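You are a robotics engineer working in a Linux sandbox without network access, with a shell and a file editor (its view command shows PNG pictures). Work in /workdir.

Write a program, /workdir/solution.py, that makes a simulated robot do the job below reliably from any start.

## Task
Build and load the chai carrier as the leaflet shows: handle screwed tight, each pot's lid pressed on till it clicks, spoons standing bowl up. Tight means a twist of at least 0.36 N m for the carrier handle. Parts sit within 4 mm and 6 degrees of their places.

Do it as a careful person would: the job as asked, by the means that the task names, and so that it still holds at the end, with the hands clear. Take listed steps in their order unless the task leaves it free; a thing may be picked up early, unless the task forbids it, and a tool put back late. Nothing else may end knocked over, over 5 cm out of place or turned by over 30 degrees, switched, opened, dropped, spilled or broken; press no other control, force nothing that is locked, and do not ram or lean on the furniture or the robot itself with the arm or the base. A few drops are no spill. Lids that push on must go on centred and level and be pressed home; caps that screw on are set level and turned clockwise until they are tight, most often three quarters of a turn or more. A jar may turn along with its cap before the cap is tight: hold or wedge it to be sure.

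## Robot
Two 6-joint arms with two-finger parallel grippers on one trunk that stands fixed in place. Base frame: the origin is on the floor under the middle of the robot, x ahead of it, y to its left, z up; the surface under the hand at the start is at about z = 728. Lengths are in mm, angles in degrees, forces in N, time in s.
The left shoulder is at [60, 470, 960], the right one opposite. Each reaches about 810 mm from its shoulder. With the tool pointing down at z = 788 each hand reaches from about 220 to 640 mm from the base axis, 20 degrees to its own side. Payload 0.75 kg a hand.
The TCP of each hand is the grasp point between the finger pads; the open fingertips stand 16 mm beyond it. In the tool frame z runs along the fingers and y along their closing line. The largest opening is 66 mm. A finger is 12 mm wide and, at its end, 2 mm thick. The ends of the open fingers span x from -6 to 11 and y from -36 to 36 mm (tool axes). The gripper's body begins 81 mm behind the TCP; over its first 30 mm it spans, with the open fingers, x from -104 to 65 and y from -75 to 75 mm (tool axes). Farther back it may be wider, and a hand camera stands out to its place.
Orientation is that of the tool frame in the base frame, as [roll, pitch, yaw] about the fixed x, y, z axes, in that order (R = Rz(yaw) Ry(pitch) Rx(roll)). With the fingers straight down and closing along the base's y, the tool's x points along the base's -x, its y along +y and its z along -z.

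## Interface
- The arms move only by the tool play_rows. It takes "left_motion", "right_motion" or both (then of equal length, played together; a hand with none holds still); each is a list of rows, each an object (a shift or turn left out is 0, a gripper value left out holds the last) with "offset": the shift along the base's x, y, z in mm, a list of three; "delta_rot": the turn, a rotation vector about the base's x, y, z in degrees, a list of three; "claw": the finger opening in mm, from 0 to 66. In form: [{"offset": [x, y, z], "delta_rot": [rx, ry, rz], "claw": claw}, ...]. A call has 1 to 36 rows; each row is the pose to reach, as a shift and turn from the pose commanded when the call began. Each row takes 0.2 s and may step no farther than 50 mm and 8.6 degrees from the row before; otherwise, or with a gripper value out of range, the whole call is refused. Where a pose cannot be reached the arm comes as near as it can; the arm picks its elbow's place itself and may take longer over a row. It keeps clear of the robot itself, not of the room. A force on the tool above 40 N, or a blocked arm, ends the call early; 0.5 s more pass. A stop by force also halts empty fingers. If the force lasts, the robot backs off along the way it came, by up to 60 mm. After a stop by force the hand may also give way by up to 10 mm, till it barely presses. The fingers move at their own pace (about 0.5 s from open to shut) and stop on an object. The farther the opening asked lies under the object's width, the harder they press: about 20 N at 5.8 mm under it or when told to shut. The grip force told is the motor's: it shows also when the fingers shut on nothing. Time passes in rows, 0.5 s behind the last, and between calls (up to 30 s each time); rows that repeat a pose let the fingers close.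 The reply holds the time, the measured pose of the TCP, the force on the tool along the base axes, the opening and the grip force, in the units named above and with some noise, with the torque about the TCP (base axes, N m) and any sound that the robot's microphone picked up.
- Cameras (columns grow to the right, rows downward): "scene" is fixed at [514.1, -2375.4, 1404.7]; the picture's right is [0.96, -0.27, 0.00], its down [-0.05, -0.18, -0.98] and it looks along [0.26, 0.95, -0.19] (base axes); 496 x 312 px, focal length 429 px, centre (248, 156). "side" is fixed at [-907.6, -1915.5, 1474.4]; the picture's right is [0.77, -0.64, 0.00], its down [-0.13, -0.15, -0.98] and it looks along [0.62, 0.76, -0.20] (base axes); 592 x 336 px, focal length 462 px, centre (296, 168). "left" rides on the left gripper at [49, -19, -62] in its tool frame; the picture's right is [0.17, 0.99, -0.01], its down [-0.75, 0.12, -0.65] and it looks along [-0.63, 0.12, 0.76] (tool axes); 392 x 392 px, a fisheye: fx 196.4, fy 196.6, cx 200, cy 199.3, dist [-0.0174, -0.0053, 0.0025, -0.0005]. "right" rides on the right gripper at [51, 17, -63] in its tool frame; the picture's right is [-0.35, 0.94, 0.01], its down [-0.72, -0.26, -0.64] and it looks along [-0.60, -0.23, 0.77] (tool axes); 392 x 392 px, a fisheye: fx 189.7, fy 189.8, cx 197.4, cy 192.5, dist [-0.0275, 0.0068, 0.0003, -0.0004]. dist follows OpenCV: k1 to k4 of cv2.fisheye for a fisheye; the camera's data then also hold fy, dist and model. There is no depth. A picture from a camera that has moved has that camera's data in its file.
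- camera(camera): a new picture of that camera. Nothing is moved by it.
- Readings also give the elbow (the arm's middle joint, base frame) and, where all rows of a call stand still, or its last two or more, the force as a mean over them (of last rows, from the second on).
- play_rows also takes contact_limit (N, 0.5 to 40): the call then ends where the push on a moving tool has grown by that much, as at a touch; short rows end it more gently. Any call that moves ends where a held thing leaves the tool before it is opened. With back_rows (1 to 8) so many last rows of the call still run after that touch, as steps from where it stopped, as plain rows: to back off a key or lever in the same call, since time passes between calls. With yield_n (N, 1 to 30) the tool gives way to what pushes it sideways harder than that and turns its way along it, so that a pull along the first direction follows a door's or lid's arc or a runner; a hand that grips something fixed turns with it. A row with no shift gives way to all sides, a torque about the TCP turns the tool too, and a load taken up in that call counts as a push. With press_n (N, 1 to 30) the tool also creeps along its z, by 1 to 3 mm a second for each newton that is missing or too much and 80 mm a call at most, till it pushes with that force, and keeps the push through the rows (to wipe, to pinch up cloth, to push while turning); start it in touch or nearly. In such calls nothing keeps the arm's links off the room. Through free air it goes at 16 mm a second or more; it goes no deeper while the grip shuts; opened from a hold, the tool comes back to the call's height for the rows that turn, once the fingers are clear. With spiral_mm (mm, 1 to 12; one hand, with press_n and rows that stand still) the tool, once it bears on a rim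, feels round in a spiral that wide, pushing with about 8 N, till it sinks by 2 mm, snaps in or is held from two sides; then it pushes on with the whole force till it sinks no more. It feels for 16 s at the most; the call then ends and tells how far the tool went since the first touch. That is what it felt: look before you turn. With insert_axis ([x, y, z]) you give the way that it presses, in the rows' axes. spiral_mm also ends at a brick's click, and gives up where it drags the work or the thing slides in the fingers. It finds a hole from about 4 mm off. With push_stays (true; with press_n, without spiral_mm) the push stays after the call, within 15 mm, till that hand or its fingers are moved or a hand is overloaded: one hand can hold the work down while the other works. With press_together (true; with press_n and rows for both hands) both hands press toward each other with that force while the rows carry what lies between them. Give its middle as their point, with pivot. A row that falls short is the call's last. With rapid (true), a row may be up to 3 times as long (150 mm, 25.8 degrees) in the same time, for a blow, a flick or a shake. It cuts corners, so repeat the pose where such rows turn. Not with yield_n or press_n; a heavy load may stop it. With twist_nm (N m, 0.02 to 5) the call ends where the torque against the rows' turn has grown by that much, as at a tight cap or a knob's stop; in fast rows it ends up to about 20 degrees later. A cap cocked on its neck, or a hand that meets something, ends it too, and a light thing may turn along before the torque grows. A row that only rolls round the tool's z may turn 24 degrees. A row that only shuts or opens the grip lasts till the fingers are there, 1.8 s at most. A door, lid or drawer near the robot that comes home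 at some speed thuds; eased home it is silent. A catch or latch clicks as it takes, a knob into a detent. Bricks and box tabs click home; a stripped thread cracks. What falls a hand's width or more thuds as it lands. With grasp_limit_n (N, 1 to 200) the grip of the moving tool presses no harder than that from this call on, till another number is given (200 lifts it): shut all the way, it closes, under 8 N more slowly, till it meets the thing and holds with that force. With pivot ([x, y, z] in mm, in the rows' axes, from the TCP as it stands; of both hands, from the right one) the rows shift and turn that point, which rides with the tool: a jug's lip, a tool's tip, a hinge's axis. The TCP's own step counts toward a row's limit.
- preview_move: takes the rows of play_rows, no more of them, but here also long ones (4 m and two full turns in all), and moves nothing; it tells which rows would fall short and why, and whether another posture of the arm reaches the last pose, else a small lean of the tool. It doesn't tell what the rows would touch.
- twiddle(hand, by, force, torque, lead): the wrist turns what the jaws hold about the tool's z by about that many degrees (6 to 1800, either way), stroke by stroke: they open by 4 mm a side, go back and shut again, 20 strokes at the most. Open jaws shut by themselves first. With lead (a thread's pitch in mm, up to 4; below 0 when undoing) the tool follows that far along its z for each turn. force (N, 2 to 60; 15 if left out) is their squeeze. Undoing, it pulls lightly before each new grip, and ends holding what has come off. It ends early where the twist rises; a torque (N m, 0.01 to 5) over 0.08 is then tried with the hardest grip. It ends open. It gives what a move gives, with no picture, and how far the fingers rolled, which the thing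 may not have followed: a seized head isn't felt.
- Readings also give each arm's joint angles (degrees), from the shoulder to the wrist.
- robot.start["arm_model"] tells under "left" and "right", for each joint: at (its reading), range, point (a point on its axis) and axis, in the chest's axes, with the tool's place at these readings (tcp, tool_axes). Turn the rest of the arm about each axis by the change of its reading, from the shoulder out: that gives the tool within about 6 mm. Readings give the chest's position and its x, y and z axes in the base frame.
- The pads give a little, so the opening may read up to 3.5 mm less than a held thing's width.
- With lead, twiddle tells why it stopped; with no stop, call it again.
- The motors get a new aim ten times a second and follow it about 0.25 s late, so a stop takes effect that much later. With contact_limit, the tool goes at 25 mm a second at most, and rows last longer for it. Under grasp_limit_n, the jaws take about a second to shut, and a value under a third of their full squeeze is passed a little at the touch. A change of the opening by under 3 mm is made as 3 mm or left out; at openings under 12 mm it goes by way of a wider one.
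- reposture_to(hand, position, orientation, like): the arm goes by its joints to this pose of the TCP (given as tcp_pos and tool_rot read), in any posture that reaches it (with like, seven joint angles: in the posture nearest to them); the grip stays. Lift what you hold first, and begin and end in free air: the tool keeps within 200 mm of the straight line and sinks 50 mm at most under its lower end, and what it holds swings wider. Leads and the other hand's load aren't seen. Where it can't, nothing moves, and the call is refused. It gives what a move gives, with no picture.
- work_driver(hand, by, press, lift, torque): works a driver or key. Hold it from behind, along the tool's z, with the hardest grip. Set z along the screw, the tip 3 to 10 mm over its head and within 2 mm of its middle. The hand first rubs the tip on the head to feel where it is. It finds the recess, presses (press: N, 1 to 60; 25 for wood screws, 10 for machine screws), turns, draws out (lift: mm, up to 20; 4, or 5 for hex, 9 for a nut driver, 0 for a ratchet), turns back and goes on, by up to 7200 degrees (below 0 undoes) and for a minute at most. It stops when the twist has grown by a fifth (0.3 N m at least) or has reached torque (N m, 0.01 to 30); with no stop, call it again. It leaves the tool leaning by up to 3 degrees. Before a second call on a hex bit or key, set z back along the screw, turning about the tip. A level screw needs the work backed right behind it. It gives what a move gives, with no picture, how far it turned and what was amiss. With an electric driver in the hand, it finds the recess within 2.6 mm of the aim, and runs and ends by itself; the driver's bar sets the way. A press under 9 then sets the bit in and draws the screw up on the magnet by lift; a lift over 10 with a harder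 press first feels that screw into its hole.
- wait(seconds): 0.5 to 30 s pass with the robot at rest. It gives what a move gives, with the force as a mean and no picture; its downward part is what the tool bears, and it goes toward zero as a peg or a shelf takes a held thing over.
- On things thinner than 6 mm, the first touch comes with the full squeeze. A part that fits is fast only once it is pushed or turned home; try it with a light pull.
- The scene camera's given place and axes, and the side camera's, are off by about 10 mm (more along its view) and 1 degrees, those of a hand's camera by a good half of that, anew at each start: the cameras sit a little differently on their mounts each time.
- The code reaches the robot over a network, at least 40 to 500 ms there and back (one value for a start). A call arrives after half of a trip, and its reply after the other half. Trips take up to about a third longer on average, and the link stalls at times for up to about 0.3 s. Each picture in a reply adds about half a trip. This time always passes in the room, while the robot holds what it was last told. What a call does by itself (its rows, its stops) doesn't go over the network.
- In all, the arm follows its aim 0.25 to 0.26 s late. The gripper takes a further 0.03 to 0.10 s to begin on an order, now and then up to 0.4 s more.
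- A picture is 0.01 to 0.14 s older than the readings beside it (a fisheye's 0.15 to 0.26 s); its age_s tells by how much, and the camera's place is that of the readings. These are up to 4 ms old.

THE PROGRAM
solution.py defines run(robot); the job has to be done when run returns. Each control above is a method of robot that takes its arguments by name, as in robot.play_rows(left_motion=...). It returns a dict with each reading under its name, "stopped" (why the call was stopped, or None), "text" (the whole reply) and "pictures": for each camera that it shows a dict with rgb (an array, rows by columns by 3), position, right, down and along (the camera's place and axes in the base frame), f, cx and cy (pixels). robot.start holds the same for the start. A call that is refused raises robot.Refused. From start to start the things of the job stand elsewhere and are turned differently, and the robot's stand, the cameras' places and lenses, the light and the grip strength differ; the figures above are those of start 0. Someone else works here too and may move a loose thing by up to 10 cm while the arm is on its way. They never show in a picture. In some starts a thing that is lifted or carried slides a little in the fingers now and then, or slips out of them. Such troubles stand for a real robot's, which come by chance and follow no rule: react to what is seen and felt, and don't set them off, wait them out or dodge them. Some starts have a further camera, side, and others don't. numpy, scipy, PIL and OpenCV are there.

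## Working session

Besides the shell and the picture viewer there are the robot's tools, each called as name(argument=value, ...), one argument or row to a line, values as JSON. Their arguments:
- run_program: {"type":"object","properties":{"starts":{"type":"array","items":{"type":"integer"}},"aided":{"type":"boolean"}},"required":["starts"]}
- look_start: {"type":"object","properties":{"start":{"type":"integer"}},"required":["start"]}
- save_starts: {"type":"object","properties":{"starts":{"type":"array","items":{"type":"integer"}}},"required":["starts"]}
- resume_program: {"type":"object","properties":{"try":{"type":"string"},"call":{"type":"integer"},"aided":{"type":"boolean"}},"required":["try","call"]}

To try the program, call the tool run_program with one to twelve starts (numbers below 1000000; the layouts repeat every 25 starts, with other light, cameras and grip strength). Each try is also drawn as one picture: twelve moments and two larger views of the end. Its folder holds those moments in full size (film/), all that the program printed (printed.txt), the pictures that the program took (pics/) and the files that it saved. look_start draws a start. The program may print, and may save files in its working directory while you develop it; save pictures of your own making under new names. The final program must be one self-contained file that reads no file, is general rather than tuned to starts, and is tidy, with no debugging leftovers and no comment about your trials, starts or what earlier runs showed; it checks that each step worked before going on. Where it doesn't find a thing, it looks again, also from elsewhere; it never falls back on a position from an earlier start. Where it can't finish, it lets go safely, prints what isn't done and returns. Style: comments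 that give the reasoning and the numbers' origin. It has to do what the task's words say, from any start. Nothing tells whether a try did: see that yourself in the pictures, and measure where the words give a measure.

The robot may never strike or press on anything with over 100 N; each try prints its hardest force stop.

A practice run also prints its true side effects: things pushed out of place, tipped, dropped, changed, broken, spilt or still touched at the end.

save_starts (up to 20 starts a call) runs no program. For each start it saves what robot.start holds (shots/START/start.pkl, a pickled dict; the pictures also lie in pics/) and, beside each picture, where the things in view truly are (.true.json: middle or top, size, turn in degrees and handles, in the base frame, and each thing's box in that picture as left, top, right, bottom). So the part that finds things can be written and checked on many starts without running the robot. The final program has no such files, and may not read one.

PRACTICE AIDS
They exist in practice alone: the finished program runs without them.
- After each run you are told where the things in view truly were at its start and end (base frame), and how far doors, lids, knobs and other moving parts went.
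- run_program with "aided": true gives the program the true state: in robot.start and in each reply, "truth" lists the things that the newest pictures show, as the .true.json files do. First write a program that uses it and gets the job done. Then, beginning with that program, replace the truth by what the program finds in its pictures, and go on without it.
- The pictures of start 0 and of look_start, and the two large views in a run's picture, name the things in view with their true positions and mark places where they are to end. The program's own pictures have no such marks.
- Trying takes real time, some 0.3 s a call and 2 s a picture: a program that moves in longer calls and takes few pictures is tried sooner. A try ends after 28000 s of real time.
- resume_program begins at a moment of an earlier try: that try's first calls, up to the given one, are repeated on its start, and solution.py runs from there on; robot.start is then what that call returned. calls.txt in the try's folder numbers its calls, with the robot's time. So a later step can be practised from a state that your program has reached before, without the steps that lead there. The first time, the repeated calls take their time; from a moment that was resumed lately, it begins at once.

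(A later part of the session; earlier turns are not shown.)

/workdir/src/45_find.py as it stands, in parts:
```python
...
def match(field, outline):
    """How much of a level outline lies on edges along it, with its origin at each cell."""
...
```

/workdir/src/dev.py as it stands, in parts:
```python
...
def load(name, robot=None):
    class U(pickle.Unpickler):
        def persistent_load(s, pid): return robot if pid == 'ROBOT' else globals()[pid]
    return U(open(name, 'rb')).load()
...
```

run_program(
  starts=[600000,610029,620055,630081,640107,650133,660165,670192,680218,690245,700271,710297],
)

```text
start 600000: the program ran to its end; ended at 1955 s after 962 calls; force stops 0; side effects: none; picture: runs/095_start600000/film.png
truly, at the start (base frame, mm): carrier base middle [554.0, 19.0, 754.0], turned -101.0 degrees; spacer sleeve middle [410.0, -347.0, 743.0], turned -122.0 degrees; ring plate middle [339.0, 1.0, 744.0], turned 92.0 degrees; cutting glass middle [497.0, -400.0, 769.0], turned -138.0 degrees; cutting glass middle [292.0, 387.0, 769.0], turned -138.0 degrees; cutting glass middle [403.0, 269.0, 769.0], turned 19.0 degrees; cutting glass middle [507.0, 335.0, 769.0], turned -68.0 degrees; cutting glass middle [764.0, 327.0, 769.0], turned -46.0 degrees; cutting glass middle [758.0, -216.0, 769.0], turned 13.0 degrees; white sugar pot middle [330.0, 253.0, 761.0], turned 76.0 degrees; green fennel pot middle [559.0, 260.0, 761.0], turned -41.0 degrees; stirring spoon middle [315.0, -263.0, 792.0], turned 116.0 degrees; stirring spoon middle [301.0, -306.0, 792.0], turned 159.0 degrees; carrier handle middle [530.0, -258.0, 738.0], turned 180.0 degrees; white pot lid middle [653.0, -245.0, 740.0], turned -159.0 degrees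; green pot lid middle [425.0, -264.0, 740.0], turned -17.0 degrees
truly, at the end (base frame, mm): carrier base middle [541.0, -6.0, 754.0], turned -101.0 degrees; spacer sleeve middle [542.0, -6.0, 748.0], turned 7.0 degrees; ring plate middle [541.0, -5.0, 766.0], turned -101.0 degrees; cutting glass middle [569.0, -62.0, 774.0], turned 50.0 degrees; cutting glass middle [510.0, 52.0, 774.0], turned 32.0 degrees; cutting glass middle [493.0, -45.0, 774.0], turned -21.0 degrees; cutting glass middle [590.0, 38.0, 774.0], turned 112.0 degrees; cutting glass middle [604.0, 112.0, 774.0], turned -159.0 degrees; cutting glass middle [526.0, 128.0, 774.0], turned 57.0 degrees; white sugar pot middle [555.0, -139.0, 766.0], turned 155.0 degrees; green fennel pot middle [477.0, -122.0, 766.0], turned -146.0 degrees; stirring spoon middle [486.0, 3.0, 791.0], turned 164.0 degrees; carrier handle middle [541.0, -6.0, 839.0], turned -169.0 degrees; white pot lid middle [555.0, -139.0, 806.0], turned 171.0 degrees; green pot lid middle [477.0, -122.0, 806.0], turned -7.0 degrees; blue tiffin tin middle [416.0, -482.0, 750.0], turned 41.0 degrees
Trouble with the plate's rest out of the way: the rest has slipped out of the fingers.
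The carrier is built and loaded.

start 610029: the program ran to its end; ended at 1808 s after 898 calls; force stops 0; side effects: none; picture: runs/095_start610029/film.png
truly, at the start (base frame, mm): carrier base middle [549.0, 4.0, 750.0], turned -84.0 degrees; spacer sleeve middle [379.0, -414.0, 739.0], turned 108.0 degrees; ring plate middle [374.0, -25.0, 740.0], turned 94.0 degrees; cutting glass middle [310.0, 218.0, 765.0], turned 112.0 degrees; cutting glass middle [306.0, 310.0, 765.0], turned 30.0 degrees; cutting glass middle [427.0, 202.0, 765.0], turned -88.0 degrees; cutting glass middle [590.0, -419.0, 765.0], turned 87.0 degrees; cutting glass middle [517.0, 236.0, 765.0], turned -32.0 degrees; cutting glass middle [553.0, -243.0, 765.0], turned -115.0 degrees; white sugar pot middle [613.0, 281.0, 757.0], turned 114.0 degrees; green fennel pot middle [444.0, 312.0, 757.0], turned 149.0 degrees; stirring spoon middle [355.0, -292.0, 788.0], turned -81.0 degrees; stirring spoon middle [367.0, -337.0, 788.0], turned -166.0 degrees; carrier handle middle [484.0, -330.0, 734.0], turned 3.0 degrees; white pot lid middle [758.0, -325.0, 736.0], turned -3.0 degrees; green pot lid middle [582.0, -311.0, 736.0], turned 127.0 degrees
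truly, at the end (base frame, mm): carrier base middle [539.0, 11.0, 750.0], turned -83.0 degrees; ring plate middle [539.0, 11.0, 763.0], turned 98.0 degrees; cutting glass middle [492.0, 55.0, 770.0], turned -40.0 degrees; cutting glass middle [481.0, 132.0, 770.0], turned -61.0 degrees; cutting glass middle [574.0, 66.0, 770.0], turned 100.0 degrees; cutting glass middle [584.0, -36.0, 770.0], turned -104.0 degrees; cutting glass middle [560.0, 143.0, 770.0], turned -53.0 degrees; cutting glass middle [506.0, -43.0, 770.0], turned -177.0 degrees; white sugar pot middle [595.0, -112.0, 762.0], turned 42.0 degrees; green fennel pot middle [515.0, -120.0, 762.0], turned 26.0 degrees; stirring spoon middle [484.0, 3.0, 787.0], turned -136.0 degrees; carrier handle middle [539.0, 11.0, 835.0], turned -180.0 degrees; white pot lid middle [595.0, -112.0, 802.0], turned 114.0 degrees; green pot lid middle [515.0, -120.0, 802.0], turned 154.0 degrees; spoon block middle [352.0, -282.0, 740.0], turned -74.0 degrees; blue tiffin tin middle [483.0, -501.0, 746.0], turned 8.0 degrees
The carrier is built and loaded.

start 620055: the program ran to its end; ended at 1605 s after 868 calls; force stops 0; side effects: none; picture: runs/095_start620055/film.png
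truly, at the start (base frame, mm): carrier base middle [562.0, -30.0, 751.0], turned -91.0 degrees; spacer sleeve middle [351.0, -373.0, 739.0], turned -162.0 degrees; ring plate middle [388.0, 1.0, 740.0], turned 87.0 degrees; cutting glass middle [364.0, 251.0, 765.0], turned 30.0 degrees; cutting glass middle [347.0, 321.0, 765.0], turned 129.0 degrees; cutting glass middle [514.0, 223.0, 765.0], turned 77.0 degrees; cutting glass middle [590.0, 327.0, 765.0], turned 93.0 degrees; cutting glass middle [663.0, 202.0, 765.0], turned 100.0 degrees; cutting glass middle [692.0, 293.0, 765.0], turned 152.0 degrees; white sugar pot middle [597.0, -357.0, 757.0], turned -89.0 degrees; green fennel pot middle [563.0, -275.0, 757.0], turned 31.0 degrees; stirring spoon middle [354.0, -277.0, 789.0], turned -79.0 degrees; stirring spoon middle [363.0, -320.0, 789.0], turned -158.0 degrees; carrier handle middle [296.0, -219.0, 734.0], turned -56.0 degrees; white pot lid middle [437.0, -236.0, 736.0], turned 85.0 degrees; green pot lid middle [464.0, -390.0, 736.0], turned 142.0 degrees
truly, at the end (base frame, mm): carrier base middle [552.0, -18.0, 751.0], turned -90.0 degrees; ring plate middle [551.0, -18.0, 763.0], turned 90.0 degrees; cutting glass middle [590.0, 32.0, 770.0], turned 170.0 degrees; cutting glass middle [510.0, 33.0, 770.0], turned -11.0 degrees; cutting glass middle [512.0, -69.0, 770.0], turned 47.0 degrees; cutting glass middle [592.0, 110.0, 770.0], turned 52.0 degrees; cutting glass middle [592.0, -68.0, 770.0], turned -160.0 degrees; cutting glass middle [511.0, 111.0, 770.0], turned -8.0 degrees; white sugar pot middle [592.0, -146.0, 762.0], turned -10.0 degrees; green fennel pot middle [511.0, -146.0, 762.0], turned 111.0 degrees; stirring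 spoon middle [606.0, -16.0, 787.0], turned 123.0 degrees; stirring spoon middle [495.0, -20.0, 788.0], turned -158.0 degrees; carrier handle middle [552.0, -18.0, 835.0], turned 81.0 degrees; white pot lid middle [592.0, -146.0, 802.0], turned 135.0 degrees; green pot lid middle [511.0, -146.0, 802.0], turned 172.0 degrees; blue tiffin tin middle [402.0, -477.0, 746.0], turned -23.0 degrees
A spoon leans in its hole, with its bowl 6 mm aside.
The carrier is built and loaded.

start 630081: the program ran to its end; ended at 2266 s after 1125 calls; force stops 0; side effects: none; picture: runs/095_start630081/film.png
truly, at the start (base frame, mm): carrier base middle [534.0, 23.0, 763.0], turned -91.0 degrees; spacer sleeve middle [570.0, -303.0, 752.0], turned 20.0 degrees; ring plate middle [352.0, -33.0, 752.0], turned 92.0 degrees; cutting glass middle [355.0, 219.0, 777.0], turned 100.0 degrees; cutting glass middle [300.0, 337.0, 777.0], turned 108.0 degrees; cutting glass middle [574.0, -244.0, 777.0], turned 4.0 degrees; cutting glass middle [665.0, -202.0, 777.0], turned -12.0 degrees; cutting glass middle [560.0, 243.0, 777.0], turned -129.0 degrees; cutting glass middle [708.0, 330.0, 777.0], turned 93.0 degrees; white sugar pot middle [383.0, 303.0, 770.0], turned 140.0 degrees; green fennel pot middle [471.0, 231.0, 770.0], turned 98.0 degrees; stirring spoon middle [336.0, -296.0, 801.0], turned -107.0 degrees; stirring spoon middle [342.0, -339.0, 801.0], turned -63.0 degrees; carrier handle middle [458.0, -346.0, 747.0], turned 11.0 degrees; white pot lid middle [747.0, -351.0, 748.0], turned -95.0 degrees; green pot lid middle [389.0, -396.0, 748.0], turned -39.0 degrees
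truly, at the end (base frame, mm): carrier base middle [514.0, 7.0, 763.0], turned -91.0 degrees; spacer sleeve middle [515.0, 7.0, 757.0], turned -11.0 degrees; ring plate middle [515.0, 8.0, 775.0], turned 89.0 degrees; cutting glass middle [555.0, 56.0, 782.0], turned -51.0 degrees; cutting glass middle [556.0, 136.0, 782.0], turned 78.0 degrees; cutting glass middle [553.0, -45.0, 782.0], turned 33.0 degrees; cutting glass middle [474.0, -41.0, 782.0], turned 28.0 degrees; cutting glass middle [474.0, 57.0, 782.0], turned 150.0 degrees; cutting glass middle [476.0, 137.0, 782.0], turned -17.0 degrees; white sugar pot middle [551.0, -122.0, 775.0], turned -133.0 degrees; green fennel pot middle [472.0, -118.0, 775.0], turned -117.0 degrees; stirring spoon middle [454.0, 9.0, 800.0], turned 161.0 degrees; stirring spoon middle [574.0, 6.0, 800.0], turned -78.0 degrees; carrier handle middle [514.0, 7.0, 847.0], turned -171.0 degrees; white pot lid middle [551.0, -122.0, 814.0], turned 33.0 degrees; green pot lid middle [472.0, -118.0, 814.0], turned 6.0 degrees
Trouble with the handle screwed on tight: the handle is not where it should be.
Trouble with the far spoon in its hole: the spoon does not sit in its place.
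Trouble with the far spoon in its hole: the spoon is not where it should be.
The carrier is built and loaded.

start 640107: the program ran to its end; ended at 1822 s after 990 calls; force stops 0; side effects: none; picture: runs/095_start640107/film.png
truly, at the start (base frame, mm): carrier base middle [487.0, -118.0, 761.0], turned 81.0 degrees; spacer sleeve middle [605.0, -402.0, 750.0], turned 57.0 degrees; ring plate middle [312.0, -82.0, 751.0], turned -98.0 degrees; cutting glass middle [351.0, 141.0, 776.0], turned 4.0 degrees; cutting glass middle [378.0, -374.0, 776.0], turned 82.0 degrees; cutting glass middle [499.0, -447.0, 776.0], turned 84.0 degrees; cutting glass middle [413.0, 241.0, 776.0], turned -100.0 degrees; cutting glass middle [543.0, 149.0, 776.0], turned 52.0 degrees; cutting glass middle [681.0, 184.0, 776.0], turned 146.0 degrees; white sugar pot middle [473.0, 122.0, 768.0], turned -45.0 degrees; green fennel pot middle [343.0, 247.0, 768.0], turned -45.0 degrees; stirring spoon middle [239.0, -358.0, 799.0], turned -112.0 degrees; stirring spoon middle [222.0, -399.0, 799.0], turned -112.0 degrees; carrier handle middle [272.0, -380.0, 748.0], turned -12.0 degrees; white pot lid middle [211.0, -500.0, 747.0], turned 10.0 degrees; green pot lid middle [467.0, -326.0, 747.0], turned -156.0 degrees
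truly, at the end (base frame, mm): carrier base middle [480.0, -118.0, 761.0], turned 79.0 degrees; ring plate middle [480.0, -117.0, 774.0], turned 79.0 degrees; cutting glass middle [526.0, -77.0, 781.0], turned -156.0 degrees; cutting glass middle [432.0, -159.0, 781.0], turned -108.0 degrees; cutting glass middle [508.0, -174.0, 781.0], turned -26.0 degrees; cutting glass middle [542.0, 2.0, 781.0], turned -140.0 degrees; cutting glass middle [449.0, -61.0, 781.0], turned 12.0 degrees; cutting glass middle [464.0, 16.0, 781.0], turned 17.0 degrees; white sugar pot middle [496.0, -250.0, 773.0], turned -17.0 degrees; green fennel pot middle [416.0, -236.0, 773.0], turned -17.0 degrees; stirring spoon middle [539.0, -130.0, 798.0], turned -85.0 degrees; stirring spoon middle [421.0, -104.0, 798.0], turned -8.0 degrees; carrier handle middle [480.0, -118.0, 846.0], turned -142.0 degrees; white pot lid middle [496.0, -250.0, 813.0], turned -40.0 degrees; green pot lid middle [416.0, -236.0, 813.0], turned -135.0 degrees; spoon block middle [241.0, -350.0, 751.0], turned -112.0 degrees
The carrier is built and loaded.

start 650133: the program ran to its end; ended at 1826 s after 932 calls; force stops 0; side effects: none; picture: runs/095_start650133/film.png
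truly, at the start (base frame, mm): carrier base middle [542.0, -37.0, 751.0], turned -89.0 degrees; spacer sleeve middle [473.0, -444.0, 740.0], turned 101.0 degrees; ring plate middle [361.0, -62.0, 741.0], turned 95.0 degrees; cutting glass middle [313.0, 165.0, 766.0], turned -13.0 degrees; cutting glass middle [267.0, 259.0, 766.0], turned -5.0 degrees; cutting glass middle [554.0, -288.0, 766.0], turned 44.0 degrees; cutting glass middle [463.0, 277.0, 766.0], turned 158.0 degrees; cutting glass middle [501.0, 184.0, 766.0], turned -85.0 degrees; cutting glass middle [643.0, 249.0, 766.0], turned 49.0 degrees; white sugar pot middle [692.0, -409.0, 758.0], turned 62.0 degrees; green fennel pot middle [379.0, 191.0, 758.0], turned 130.0 degrees; stirring spoon middle [375.0, -401.0, 789.0], turned -73.0 degrees; stirring spoon middle [388.0, -443.0, 789.0], turned -73.0 degrees; carrier handle middle [453.0, -337.0, 736.0], turned -39.0 degrees; white pot lid middle [593.0, -368.0, 737.0], turned 10.0 degrees; green pot lid middle [710.0, -317.0, 737.0], turned -84.0 degrees
truly, at the end (base frame, mm): carrier base middle [534.0, -44.0, 751.0], turned -92.0 degrees; spacer sleeve middle [534.0, -44.0, 745.0], turned -49.0 degrees; ring plate middle [533.0, -45.0, 764.0], turned -92.0 degrees; cutting glass middle [489.0, -95.0, 771.0], turned 11.0 degrees; cutting glass middle [497.0, 84.0, 771.0], turned -88.0 degrees; cutting glass middle [573.0, -97.0, 771.0], turned -128.0 degrees; cutting glass middle [578.0, 81.0, 771.0], turned 125.0 degrees; cutting glass middle [576.0, 4.0, 771.0], turned 120.0 degrees; cutting glass middle [494.0, 7.0, 771.0], turned 27.0 degrees; white sugar pot middle [567.0, -174.0, 763.0], turned 136.0 degrees; green fennel pot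 middle [488.0, -171.0, 763.0], turned 166.0 degrees; stirring spoon middle [476.0, -41.0, 788.0], turned 0.0 degrees; stirring spoon middle [594.0, -46.0, 788.0], turned -77.0 degrees; carrier handle middle [534.0, -44.0, 836.0], turned -149.0 degrees; white pot lid middle [567.0, -174.0, 803.0], turned 26.0 degrees; green pot lid middle [488.0, -171.0, 803.0], turned -158.0 degrees
The carrier is built and loaded.

start 660165: the program ran to its end; ended at 1635 s after 910 calls; force stops 0; side effects: none; picture: runs/095_start660165/film.png
truly, at the start (base frame, mm): carrier base middle [512.0, 19.0, 744.0], turned -81.0 degrees; spacer sleeve middle [263.0, -284.0, 733.0], turned -174.0 degrees; ring plate middle [339.0, -1.0, 733.0], turned -81.0 degrees; cutting glass middle [496.0, -198.0, 759.0], turned -111.0 degrees; cutting glass middle [287.0, 370.0, 759.0], turned 64.0 degrees; cutting glass middle [402.0, 221.0, 759.0], turned -10.0 degrees; cutting glass middle [413.0, 342.0, 759.0], turned 129.0 degrees; cutting glass middle [472.0, 285.0, 759.0], turned -13.0 degrees; cutting glass middle [596.0, -193.0, 759.0], turned 42.0 degrees; white sugar pot middle [281.0, 220.0, 751.0], turned 19.0 degrees; green fennel pot middle [610.0, 386.0, 751.0], turned -117.0 degrees; stirring spoon middle [344.0, -273.0, 782.0], turned -108.0 degrees; stirring spoon middle [354.0, -316.0, 782.0], turned -97.0 degrees; carrier handle middle [427.0, -346.0, 728.0], turned 134.0 degrees; white pot lid middle [588.0, -306.0, 729.0], turned -150.0 degrees; green pot lid middle [685.0, -253.0, 729.0], turned 26.0 degrees
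truly, at the end (base frame, mm): carrier base middle [514.0, 17.0, 744.0], turned -83.0 degrees; ring plate middle [514.0, 16.0, 756.0], turned 97.0 degrees; cutting glass middle [560.0, -30.0, 764.0], turned 35.0 degrees; cutting glass middle [460.0, 143.0, 768.0], turned -30.0 degrees; cutting glass middle [547.0, 70.0, 764.0], turned -174.0 degrees; cutting glass middle [538.0, 148.0, 764.0], turned 95.0 degrees; cutting glass middle [466.0, 61.0, 764.0], turned 163.0 degrees; cutting glass middle [480.0, -38.0, 764.0], turned 99.0 degrees; white sugar pot middle [568.0, -107.0, 756.0], turned 76.0 degrees; green fennel pot middle [489.0, -117.0, 756.0], turned -31.0 degrees; stirring spoon middle [458.0, 6.0, 781.0], turned 178.0 degrees; stirring spoon middle [571.0, 25.0, 781.0], turned -75.0 degrees; carrier handle middle [514.0, 17.0, 828.0], turned -160.0 degrees; white pot lid middle [568.0, -107.0, 795.0], turned -121.0 degrees; green pot lid middle [489.0, -117.0, 795.0], turned 143.0 degrees; blue tiffin tin middle [456.0, -461.0, 740.0], turned -6.0 degrees
Trouble with the sleeve on the stud: the sleeve is not where it should be.
The carrier is built and loaded.

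start 670192: the program ran to its end; ended at 2312 s after 1201 calls; force stops 3, the hardest at 58 N; side effects: none; picture: runs/095_start670192/film.png
truly, at the start (base frame, mm): carrier base middle [556.0, 44.0, 752.0], turned -93.0 degrees; spacer sleeve middle [368.0, -404.0, 740.0], turned 89.0 degrees; ring plate middle [372.0, 23.0, 741.0], turned -88.0 degrees; cutting glass middle [493.0, -358.0, 766.0], turned -33.0 degrees; cutting glass middle [336.0, 348.0, 766.0], turned -64.0 degrees; cutting glass middle [438.0, 237.0, 766.0], turned 177.0 degrees; cutting glass middle [461.0, 359.0, 766.0], turned -6.0 degrees; cutting glass middle [609.0, 266.0, 766.0], turned 24.0 degrees; cutting glass middle [353.0, 247.0, 766.0], turned -168.0 degrees; white sugar pot middle [599.0, 355.0, 758.0], turned -66.0 degrees; green fennel pot middle [611.0, -354.0, 758.0], turned 70.0 degrees; stirring spoon middle [363.0, -253.0, 790.0], turned -164.0 degrees; stirring spoon middle [360.0, -292.0, 790.0], turned -6.0 degrees; carrier handle middle [589.0, -228.0, 735.0], turned 31.0 degrees; white pot lid middle [456.0, -234.0, 737.0], turned 99.0 degrees; green pot lid middle [683.0, -306.0, 737.0], turned -102.0 degrees
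truly, at the end (base frame, mm): carrier base middle [548.0, 45.0, 752.0], turned -88.0 degrees; ring plate middle [549.0, 45.0, 764.0], turned -88.0 degrees; cutting glass middle [591.0, -5.0, 771.0], turned 139.0 degrees; cutting glass middle [504.0, 171.0, 771.0], turned -1.0 degrees; cutting glass middle [586.0, 96.0, 771.0], turned -161.0 degrees; cutting glass middle [583.0, 174.0, 771.0], turned -44.0 degrees; cutting glass middle [510.0, -8.0, 771.0], turned 86.0 degrees; cutting glass middle [506.0, 91.0, 771.0], turned 24.0 degrees; white sugar pot middle [592.0, -81.0, 763.0], turned -7.0 degrees; green fennel pot middle [281.0, -110.0, 748.0], turned 97.0 degrees; stirring spoon middle [361.0, -253.0, 790.0], turned -164.0 degrees; stirring spoon middle [360.0, -292.0, 790.0], turned -6.0 degrees; carrier handle middle [548.0, 45.0, 836.0], turned 170.0 degrees; white pot lid middle [592.0, -81.0, 803.0], turned 97.0 degrees; green pot lid middle [242.0, -115.0, 747.0], turned -87.0 degrees; blue tiffin tin middle [444.0, -468.0, 747.0], turned -11.0 degrees
Trouble with the sleeve on the stud: the right arm cannot reach [557.  42. 752.].
Trouble with the green lid pressed on: the green lid does not sit in its place.
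Trouble with the green lid pressed on: the green lid does not click home.
While clearing the right hand: the right arm is held up at [ 555. -330.  811.].
While clearing the right hand: the right arm is held up at [ 471. -229.  812.].
Trouble with the green lid pressed on: the green lid does not click home.
While clearing the right hand: the right arm was stopped on its way: stopped in row 3 (right hand): the force on the tool passed its limit at 40 N (the readings are from after the stop); the commanded pose is now the measured one.
While clearing the right hand: the right arm is held up at [ 552. -353.  811.].
Trouble with the green lid pressed on: the right arm is held up at [ 350. -109.  852.].
While clearing the right hand: the right arm was stopped on its way: stopped in row 12 (right hand): the force on the tool passed its limit at 41 N (the readings are from after the stop); the commanded pose is now the measured one.
While clearing the right hand: the right arm was stopped on its way: stopped in row 3 (right hand): the force on the tool passed its limit at 58 N (the readings are from after the stop); the commanded pose is now the measured one.
Trouble with the green lid pressed on: no loose green lid is to be seen.
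Trouble with the carrier and the plate's rest back in their places: no hand can get at the rest.
Trouble with the carrier and the plate's rest back in their places: no hand can get at the rest.
Not done: the green lid pressed on; the far spoon in its hole; the near spoon in its hole.

start 680218: the program ran to its end; ended at 1781 s after 916 calls; force stops 0; side effects: none; picture: runs/095_start680218/film.png
truly, at the start (base frame, mm): carrier base middle [580.0, 32.0, 761.0], turned -85.0 degrees; spacer sleeve middle [411.0, -413.0, 750.0], turned 144.0 degrees; ring plate middle [374.0, -6.0, 751.0], turned 96.0 degrees; cutting glass middle [653.0, 348.0, 776.0], turned -4.0 degrees; cutting glass middle [412.0, 342.0, 776.0], turned -95.0 degrees; cutting glass middle [540.0, 244.0, 776.0], turned 48.0 degrees; cutting glass middle [643.0, -357.0, 776.0], turned 131.0 degrees; cutting glass middle [295.0, 302.0, 776.0], turned -30.0 degrees; cutting glass middle [641.0, -198.0, 776.0], turned 23.0 degrees; white sugar pot middle [295.0, 205.0, 768.0], turned -172.0 degrees; green fennel pot middle [457.0, 272.0, 768.0], turned 157.0 degrees; stirring spoon middle [404.0, -296.0, 799.0], turned -73.0 degrees; stirring spoon middle [415.0, -337.0, 799.0], turned 23.0 degrees; carrier handle middle [543.0, -209.0, 745.0], turned -118.0 degrees; white pot lid middle [566.0, -378.0, 747.0], turned -50.0 degrees; green pot lid middle [717.0, -245.0, 747.0], turned -6.0 degrees
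truly, at the end (base frame, mm): carrier base middle [559.0, 31.0, 761.0], turned -88.0 degrees; spacer sleeve middle [559.0, 31.0, 755.0], turned 109.0 degrees; ring plate middle [558.0, 31.0, 774.0], turned 92.0 degrees; cutting glass middle [514.0, 158.0, 781.0], turned -132.0 degrees; cutting glass middle [593.0, 160.0, 781.0], turned -132.0 degrees; cutting glass middle [597.0, 84.0, 781.0], turned 20.0 degrees; cutting glass middle [599.0, -18.0, 781.0], turned -177.0 degrees; cutting glass middle [515.0, 81.0, 781.0], turned -179.0 degrees; cutting glass middle [520.0, -18.0, 781.0], turned -25.0 degrees; white sugar pot middle [602.0, -96.0, 773.0], turned -72.0 degrees; green fennel pot middle [521.0, -99.0, 773.0], turned -63.0 degrees; stirring spoon middle [613.0, 36.0, 798.0], turned 112.0 degrees; stirring spoon middle [503.0, 29.0, 798.0], turned -50.0 degrees; carrier handle middle [559.0, 31.0, 846.0], turned 51.0 degrees; white pot lid middle [602.0, -96.0, 813.0], turned -28.0 degrees; green pot lid middle [521.0, -99.0, 813.0], turned 110.0 degrees
Trouble with the handle screwed on tight: the handle is not where it should be.
A spoon leans in its hole, with its bowl 6 mm aside.
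The carrier is built and loaded.

start 690245: the program ran to its end; ended at 1887 s after 1064 calls; force stops 0; side effects: none; picture: runs/095_start690245/film.png
truly, at the start (base frame, mm): carrier base middle [592.0, -99.0, 762.0], turned -91.0 degrees; spacer sleeve middle [677.0, -355.0, 751.0], turned -56.0 degrees; ring plate middle [405.0, -137.0, 751.0], turned -94.0 degrees; cutting glass middle [380.0, 138.0, 776.0], turned -8.0 degrees; cutting glass middle [395.0, 245.0, 776.0], turned -136.0 degrees; cutting glass middle [580.0, -492.0, 776.0], turned -1.0 degrees; cutting glass middle [522.0, 261.0, 776.0], turned 24.0 degrees; cutting glass middle [614.0, -379.0, 776.0], turned -39.0 degrees; cutting glass middle [594.0, 113.0, 776.0], turned 138.0 degrees; white sugar pot middle [677.0, 223.0, 769.0], turned 165.0 degrees; green fennel pot middle [455.0, 122.0, 769.0], turned -161.0 degrees; stirring spoon middle [423.0, -414.0, 800.0], turned -131.0 degrees; stirring spoon middle [423.0, -460.0, 800.0], turned -169.0 degrees; carrier handle middle [383.0, -388.0, 749.0], turned -39.0 degrees; white pot lid middle [663.0, -450.0, 747.0], turned -120.0 degrees; green pot lid middle [531.0, -378.0, 747.0], turned -82.0 degrees
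truly, at the end (base frame, mm): carrier base middle [592.0, -112.0, 762.0], turned -98.0 degrees; ring plate middle [591.0, -113.0, 774.0], turned 82.0 degrees; cutting glass middle [560.0, -59.0, 781.0], turned 113.0 degrees; cutting glass middle [570.0, 20.0, 781.0], turned -154.0 degrees; cutting glass middle [622.0, -169.0, 781.0], turned -80.0 degrees; cutting glass middle [649.0, 9.0, 781.0], turned -13.0 degrees; cutting glass middle [544.0, -155.0, 781.0], turned 172.0 degrees; cutting glass middle [639.0, -69.0, 781.0], turned 81.0 degrees; white sugar pot middle [610.0, -244.0, 774.0], turned 64.0 degrees; green fennel pot middle [531.0, -234.0, 774.0], turned -128.0 degrees; stirring spoon middle [533.0, -107.0, 799.0], turned -180.0 degrees; stirring spoon middle [649.0, -123.0, 799.0], turned -110.0 degrees; carrier handle middle [592.0, -112.0, 846.0], turned 174.0 degrees; white pot lid middle [610.0, -244.0, 813.0], turned -100.0 degrees; green pot lid middle [531.0, -234.0, 813.0], turned -81.0 degrees; spoon block middle [422.0, -407.0, 752.0], turned -89.0 degrees
On the way to look: the left arm is held up at [613. 108. 962.].
The carrier is built and loaded.

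start 700271: the program ran to its end; ended at 2286 s after 1023 calls; force stops 0; side effects: none; picture: runs/095_start700271/film.png
truly, at the start (base frame, mm): carrier base middle [588.0, -49.0, 744.0], turned -100.0 degrees; spacer sleeve middle [285.0, -442.0, 733.0], turned 95.0 degrees; ring plate middle [395.0, -22.0, 733.0], turned 64.0 degrees; cutting glass middle [421.0, 232.0, 759.0], turned 120.0 degrees; cutting glass middle [348.0, 328.0, 759.0], turned -55.0 degrees; cutting glass middle [615.0, 165.0, 759.0], turned 84.0 degrees; cutting glass middle [490.0, 312.0, 759.0], turned -165.0 degrees; cutting glass middle [773.0, 147.0, 759.0], turned -82.0 degrees; cutting glass middle [723.0, 265.0, 759.0], turned -8.0 degrees; white sugar pot middle [509.0, -276.0, 751.0], turned -17.0 degrees; green fennel pot middle [432.0, -308.0, 751.0], turned 58.0 degrees; stirring spoon middle [308.0, -285.0, 782.0], turned -97.0 degrees; stirring spoon middle [301.0, -327.0, 782.0], turned 22.0 degrees; carrier handle middle [431.0, -380.0, 728.0], turned 87.0 degrees; white pot lid middle [608.0, -308.0, 729.0], turned -35.0 degrees; green pot lid middle [647.0, -422.0, 729.0], turned 5.0 degrees
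truly, at the end (base frame, mm): carrier base middle [576.0, -49.0, 744.0], turned -95.0 degrees; ring plate middle [575.0, -50.0, 756.0], turned 85.0 degrees; cutting glass middle [531.0, -97.0, 764.0], turned 55.0 degrees; cutting glass middle [537.0, 3.0, 764.0], turned 129.0 degrees; cutting glass middle [610.0, -104.0, 764.0], turned -139.0 degrees; cutting glass middle [618.0, -4.0, 764.0], turned -150.0 degrees; cutting glass middle [545.0, 81.0, 764.0], turned -158.0 degrees; cutting glass middle [624.0, 75.0, 764.0], turned -102.0 degrees; white sugar pot middle [604.0, -180.0, 756.0], turned 7.0 degrees; green fennel pot middle [524.0, -175.0, 756.0], turned 143.0 degrees; stirring spoon middle [630.0, -52.0, 781.0], turned 68.0 degrees; stirring spoon middle [519.0, -47.0, 781.0], turned 20.0 degrees; carrier handle middle [576.0, -49.0, 828.0], turned -164.0 degrees; white pot lid middle [604.0, -180.0, 795.0], turned -38.0 degrees; green pot lid middle [524.0, -175.0, 795.0], turned 40.0 degrees; blue tiffin tin middle [430.0, -486.0, 740.0], turned 21.0 degrees
The carrier is built and loaded.

start 710297: the program ran to its end; ended at 1960 s after 1050 calls; force stops 0; side effects: none; picture: runs/095_start710297/film.png
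truly, at the start (base frame, mm): carrier base middle [602.0, -69.0, 751.0], turned -89.0 degrees; spacer sleeve middle [490.0, -465.0, 740.0], turned -130.0 degrees; ring plate middle [424.0, -87.0, 740.0], turned 94.0 degrees; cutting glass middle [325.0, 151.0, 765.0], turned -71.0 degrees; cutting glass middle [341.0, 234.0, 765.0], turned -171.0 degrees; cutting glass middle [444.0, 156.0, 765.0], turned -25.0 degrees; cutting glass middle [565.0, 203.0, 765.0], turned -177.0 degrees; cutting glass middle [660.0, 199.0, 765.0], turned 29.0 degrees; cutting glass middle [557.0, -308.0, 765.0], turned -107.0 degrees; white sugar pot middle [454.0, 247.0, 758.0], turned -79.0 degrees; green fennel pot middle [400.0, -501.0, 758.0], turned 117.0 degrees; stirring spoon middle [312.0, -398.0, 789.0], turned -27.0 degrees; stirring spoon middle [309.0, -444.0, 789.0], turned -139.0 degrees; carrier handle middle [429.0, -382.0, 734.0], turned -25.0 degrees; white pot lid middle [708.0, -402.0, 736.0], turned 7.0 degrees; green pot lid middle [604.0, -436.0, 736.0], turned -89.0 degrees
truly, at the end (base frame, mm): carrier base middle [592.0, -80.0, 751.0], turned -93.0 degrees; spacer sleeve middle [592.0, -79.0, 744.0], turned 29.0 degrees; ring plate middle [591.0, -79.0, 763.0], turned 87.0 degrees; cutting glass middle [548.0, -127.0, 770.0], turned -75.0 degrees; cutting glass middle [553.0, -28.0, 770.0], turned 25.0 degrees; cutting glass middle [635.0, -31.0, 770.0], turned -171.0 degrees; cutting glass middle [637.0, 47.0, 770.0], turned 151.0 degrees; cutting glass middle [556.0, 51.0, 770.0], turned -104.0 degrees; cutting glass middle [628.0, -132.0, 770.0], turned -141.0 degrees; white sugar pot middle [625.0, -209.0, 763.0], turned -74.0 degrees;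 green fennel pot middle [544.0, -205.0, 763.0], turned 64.0 degrees; stirring spoon middle [534.0, -76.0, 788.0], turned 11.0 degrees; stirring spoon middle [652.0, -81.0, 788.0], turned -112.0 degrees; carrier handle middle [592.0, -80.0, 835.0], turned 25.0 degrees; white pot lid middle [625.0, -209.0, 802.0], turned -57.0 degrees; green pot lid middle [544.0, -205.0, 802.0], turned -73.0 degrees
Trouble with the green pot in its hole: the green pot has slipped out of the fingers.
Trouble with the carrier and the plate's rest back in their places: the rest has slipped out of the fingers.
The carrier is built and loaded.
```

```bash
cd /workdir; cmp solution.py final_095.py; ls runs/095_start670192; ls runs/095_start670192/pics | wc -l; ls runs/095_start670192/pics | tail -4; head -c 900 runs/095_start670192/calls.txt; echo; sed -n 700,712p runs/095_start670192/calls.txt | cut -c1-400; cat runs/095_start670192/pics/$(ls runs/095_start670192/pics | grep json | tail -1) | head -c 700
```

```text
calls.txt
film
film.png
pics
printed.txt
solution.py
536
996_left.json
996_left.png
998_left.json
998_left.png
1 0.9 s reposture_to
2 1.9 s reposture_to
3 5.6 s play_rows
4 8.0 s play_rows
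5 8.2 s camera
6 12.3 s play_rows
7 12.5 s camera
8 16.3 s play_rows
9 16.6 s camera
10 21.5 s play_rows
11 23.0 s play_rows
12 23.3 s camera
13 27.2 s play_rows
14 27.4 s camera
15 31.4 s play_rows
16 31.6 s camera
17 35.5 s play_rows
18 35.7 s camera
19 39.1 s play_rows
20 39.3 s camera
21 43.0 s play_rows
22 43.3 s camera
23 46.5 s play_rows
24 46.8 s camera
25 55.8 s play_rows
26 59.6 s play_rows
27 59.9 s camera
28 65.3 s play_rows
29 66.5 s play_rows
30 66.7 s camera
31 70.8 s play_rows
32 71.0 s camera
33 76.0 s play_rows
34 77.4 s play_rows
35 77.6 s camera
36 81.4 s play_rows
37 81.6 s camera
38 85.5 s play_rows
39 85.8 s camera
40 89.7 s play_rows
41 89.9 s camera
42 93.2 s play_rows
43 93.4 s camera
44 97.6 s play_rows
45 97.8 s camera
46 101.3 s play_rows
47 101.5 s camera
48 117.1 s play_rows
49 11
700 1332.0 s play_rows
701 1333.2 s play_rows
702 1334.4 s play_rows
703 1336.3 s play_rows
704 1337.8 s play_rows
705 1339.6 s play_rows
706 1341.1 s play_rows
707 1342.3 s play_rows
708 1343.8 s play_rows
709 1346.0 s play_rows
710 1347.9 s play_rows
711 1348.2 s camera
712 1350.1 s play_rows
{"position": [629.0, 445.5, 944.7], "right": [0.9403, 0.3232, -0.1066], "down": [0.2194, -0.3363, 0.9158], "along": [0.2602, -0.8846, -0.3871], "f": 198.8, "cx": 196.8, "cy": 202.4, "fy": 199.0, "dist": [-0.0537, -0.0136, 0.0077, 0.0002], "model": "fisheye", "age_s": 0.194}
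```

View /workdir/runs/095_start660165/film.png

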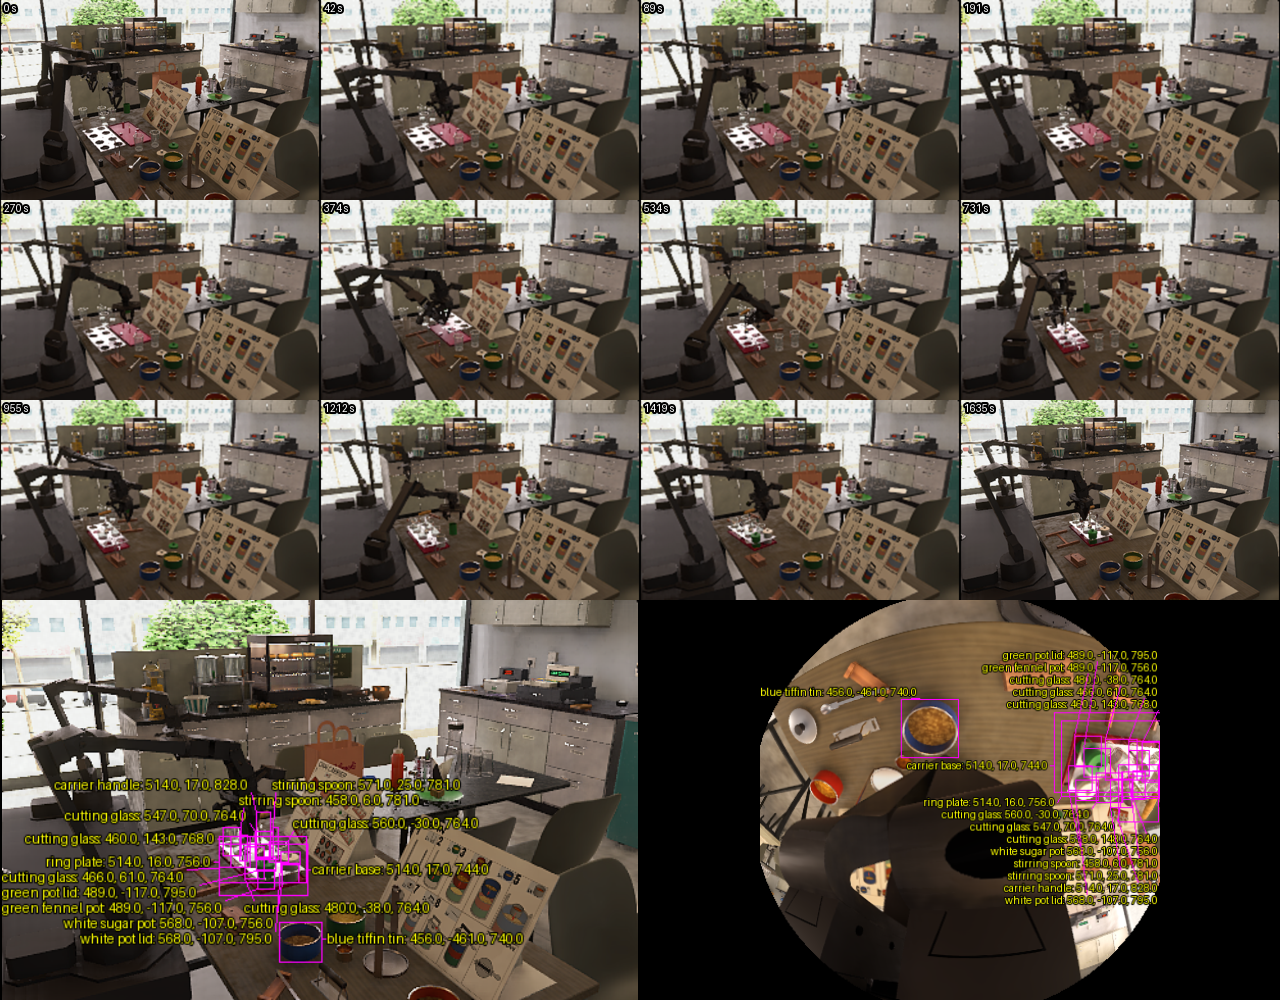

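```bash
cd /workdir && cat > /tmp/m.py <<'E'
import glob,json,re,sys,cv2,numpy as np
def pics(run):
    out=[]
    for f in glob.glob(f'runs/{run}/pics/*.json'):
        m=re.match(r'(\d+)_(left|right)',f.split('/')[-1])
        if m: out.append((int(m[1]),m[2],f[:-4]+'png',json.load(open(f))))
    return sorted(out,key=lambda p:p[0])
def sheet(ps,name,n=6):
    ims=[]
    for c,s,f,j in ps:
        im=np.ascontiguousarray(cv2.imread(f)[::-1,::-1][90:390,46:346]);cv2.putText(im,f'{c} {s}',(3,14),0,.5,(0,255,255));ims.append(im)
    while len(ims)%n: ims.append(0*ims[0])
    cv2.imwrite(name,np.vstack([np.hstack(ims[i:i+n]) for i in range(0,len(ims),n)]))
P=pics('095_start670192');sheet([p for p in P if 735<=p[0]][:24],'view/a095.png')
print([(c,s[0],np.round(j['position']).tolist()) for c,s,f,j in P if 735<=c<900])
P=pics('095_start660165')
print([(c,s[0],np.int32(j['position']).tolist()) for c,s,f,j in P if 520<=c])
sheet([p for p in P if 545<=p[0]][:12]+P[-18:],'view/b095.png')
E
python3 /tmp/m.py; grep -h 'INSPECT.*lid' runs/08[0-9]_*/printed.txt runs/09*/printed.txt | tr -s ' ' | awk '{print $5,$6,$7,$8,$9,$10,$11,$12}' | sort -n | head -12; grep -h '] down True' runs/09[124]_*/printed.txt | wc -l
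```

```text
[(739, 'r', [415.0, -201.0, 869.0]), (742, 'r', [556.0, -365.0, 889.0]), (749, 'r', [561.0, -364.0, 895.0]), (752, 'r', [320.0, -158.0, 898.0]), (766, 'r', [319.0, -165.0, 897.0]), (769, 'r', [424.0, -261.0, 866.0]), (776, 'r', [424.0, -264.0, 844.0]), (778, 'r', [375.0, -139.0, 906.0]), (791, 'r', [376.0, -139.0, 932.0]), (795, 'r', [601.0, -313.0, 839.0]), (800, 'r', [619.0, -310.0, 819.0]), (803, 'r', [356.0, -171.0, 885.0]), (825, 'r', [364.0, -185.0, 910.0]), (831, 'l', [269.0, 149.0, 997.0]), (834, 'r', [180.0, -146.0, 996.0]), (836, 'r', [229.0, -228.0, 997.0]), (839, 'r', [318.0, -266.0, 996.0]), (842, 'r', [297.0, -122.0, 932.0]), (849, 'r', [294.0, -123.0, 908.0]), (851, 'r', [290.0, -119.0, 906.0]), (877, 'l', [270.0, 150.0, 997.0]), (880, 'r', [180.0, -145.0, 995.0]), (883, 'r', [230.0, -226.0, 997.0]), (885, 'r', [320.0, -263.0, 996.0]), (887, 'r', [459.0, -217.0, 965.0]), (889, 'r', [638.0, -438.0, 917.0]), (891, 'r', [565.0, -373.0, 953.0]), (893, 'r', [505.0, -282.0, 965.0]), (895, 'r', [531.0, -439.0, 976.0]), (897, 'r', [425.0, -415.0, 992.0]), (899, 'r', [439.0, -325.0, 985.0])]
[(521, 'r', [420, -18, 912]), (530, 'r', [420, -31, 911]), (535, 'r', [601, -209, 911]), (542, 'r', [613, -212, 920]), (545, 'r', [352, -52, 917]), (557, 'r', [344, -58, 915]), (564, 'l', [389, 215, 906]), (571, 'l', [389, 232, 915]), (574, 'l', [415, 39, 907]), (592, 'l', [412, 55, 903]), (597, 'l', [446, 276, 902]), (602, 'l', [439, 278, 905]), (606, 'l', [354, 43, 907]), (622, 'l', [347, 46, 905]), (628, 'l', [374, 337, 899]), (633, 'l', [372, 337, 903]), (635, 'l', [348, 149, 902]), (642, 'l', [351, 150, 899]), (645, 'l', [261, 362, 905]), (651, 'l', [256, 365, 909]), (654, 'l', [313, 153, 911]), (661, 'l', [310, 150, 908]), (666, 'l', [491, 203, 841]), (671, 'l',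 [494, 203, 823]), (674, 'l', [458, 403, 818]), (679, 'l', [457, 404, 845]), (684, 'r', [235, 114, 814]), (691, 'r', [244, 148, 834]), (694, 'r', [454, -193, 840]), (708, 'r', [480, -218, 825]), (713, 'l', [562, 457, 854]), (718, 'l', [573, 434, 864]), (721, 'l', [484, 55, 829]), (726, 'l', [476, 74, 853]), (733, 'r', [470, -69, 853]), (738, 'r', [481, -43, 857]), (741, 'r', [383, -189, 866]), (752, 'r', [401, -204, 854]), (756, 'r', [538, -298, 861]), (765, 'r', [538, -298, 837]), (767, 'r', [368, -140, 900]), (780, 'r', [368, -143, 924]), (783, 'r', [586, -262, 825]), (791, 'r', [606, -254, 805]), (794, 'r', [372, -196, 871]), (803, 'r', [390, -215, 891]), (806, 'r', [322, -408, 887]), (815, 'r', [323, -385, 894]), (818, 'r', [442, -65, 909]), (830, 'r', [454, -83, 893]), (834, 'r', [299, -343, 900]), (839, 'r', [303, -325, 903]), (843, 'r', [237, 19, 919]), (854, 'r', [220, 20, 908]), (864, 'l', [301, 118, 989]), (878, 'l', [330, 124, 989]), (891, 'l', [369, 116, 988]), (907, 'l', [393, 115, 988]), (910, 'l', [457, 404, 844]), (915, 'l', [461, 399, 828]), (918, 'l', [260, 61, 812]), (923, 'l', [257, 61, 841]), (925, 'l', [521, 156, 1006]), (927, 'l', [464, 92, 1014]), (930, 'r', [446, -62, 1006]), (932, 'r', [518, -130, 999]), (939, 'l', [518, 123, 871]), (949, 'l', [521, 155, 1008]), (951, 'l', [465, 90, 1015]), (955, 'r', [448, -64, 1008]), (957, 'r', [517, -132, 1000]), (961, 'l', [426, 135, 1013]), (963, 'l', [362, 95, 1014]), (965, 'l', [332, 24, 1011])]
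0.25 0.54 0.94 [ 0.4 -0.3 3.9] 0.39
0.72 1.25 0.98 [1.5 1.8 0.1] 1.6 [(array([124.6,
0.83 1.19 0.93 [ 1.7 2.1 -1. ]
0.91 1.12 0.97 [ 1.2 -0.7 -2.2] 2.39
0.96 0.99 1.0 [-1.4 0.4 0.4] 0.77 None
0.96 1.0 0.99 [-0.5 -0.1 0.2] 1.86 [(array([128.5,
0.96 1.06 0.98 [-1.1 -0.5 1.3] 1.8 [(array([129.3,
0.96 1.12 0.97 [ 0.4 1. -2.5] 1.79
0.97 1.1 1.0 [ 1.9 -1.6 -0. ]
0.99 1.53 0.97 [ 1.3 2.1 -0. ]
1.0 1.46 1.0 [-1.3 0.4 -2.2] 2.76 None
1.03 1.02 0.97 [-0.5 1.2 -0.8] 1.15 None
487
```

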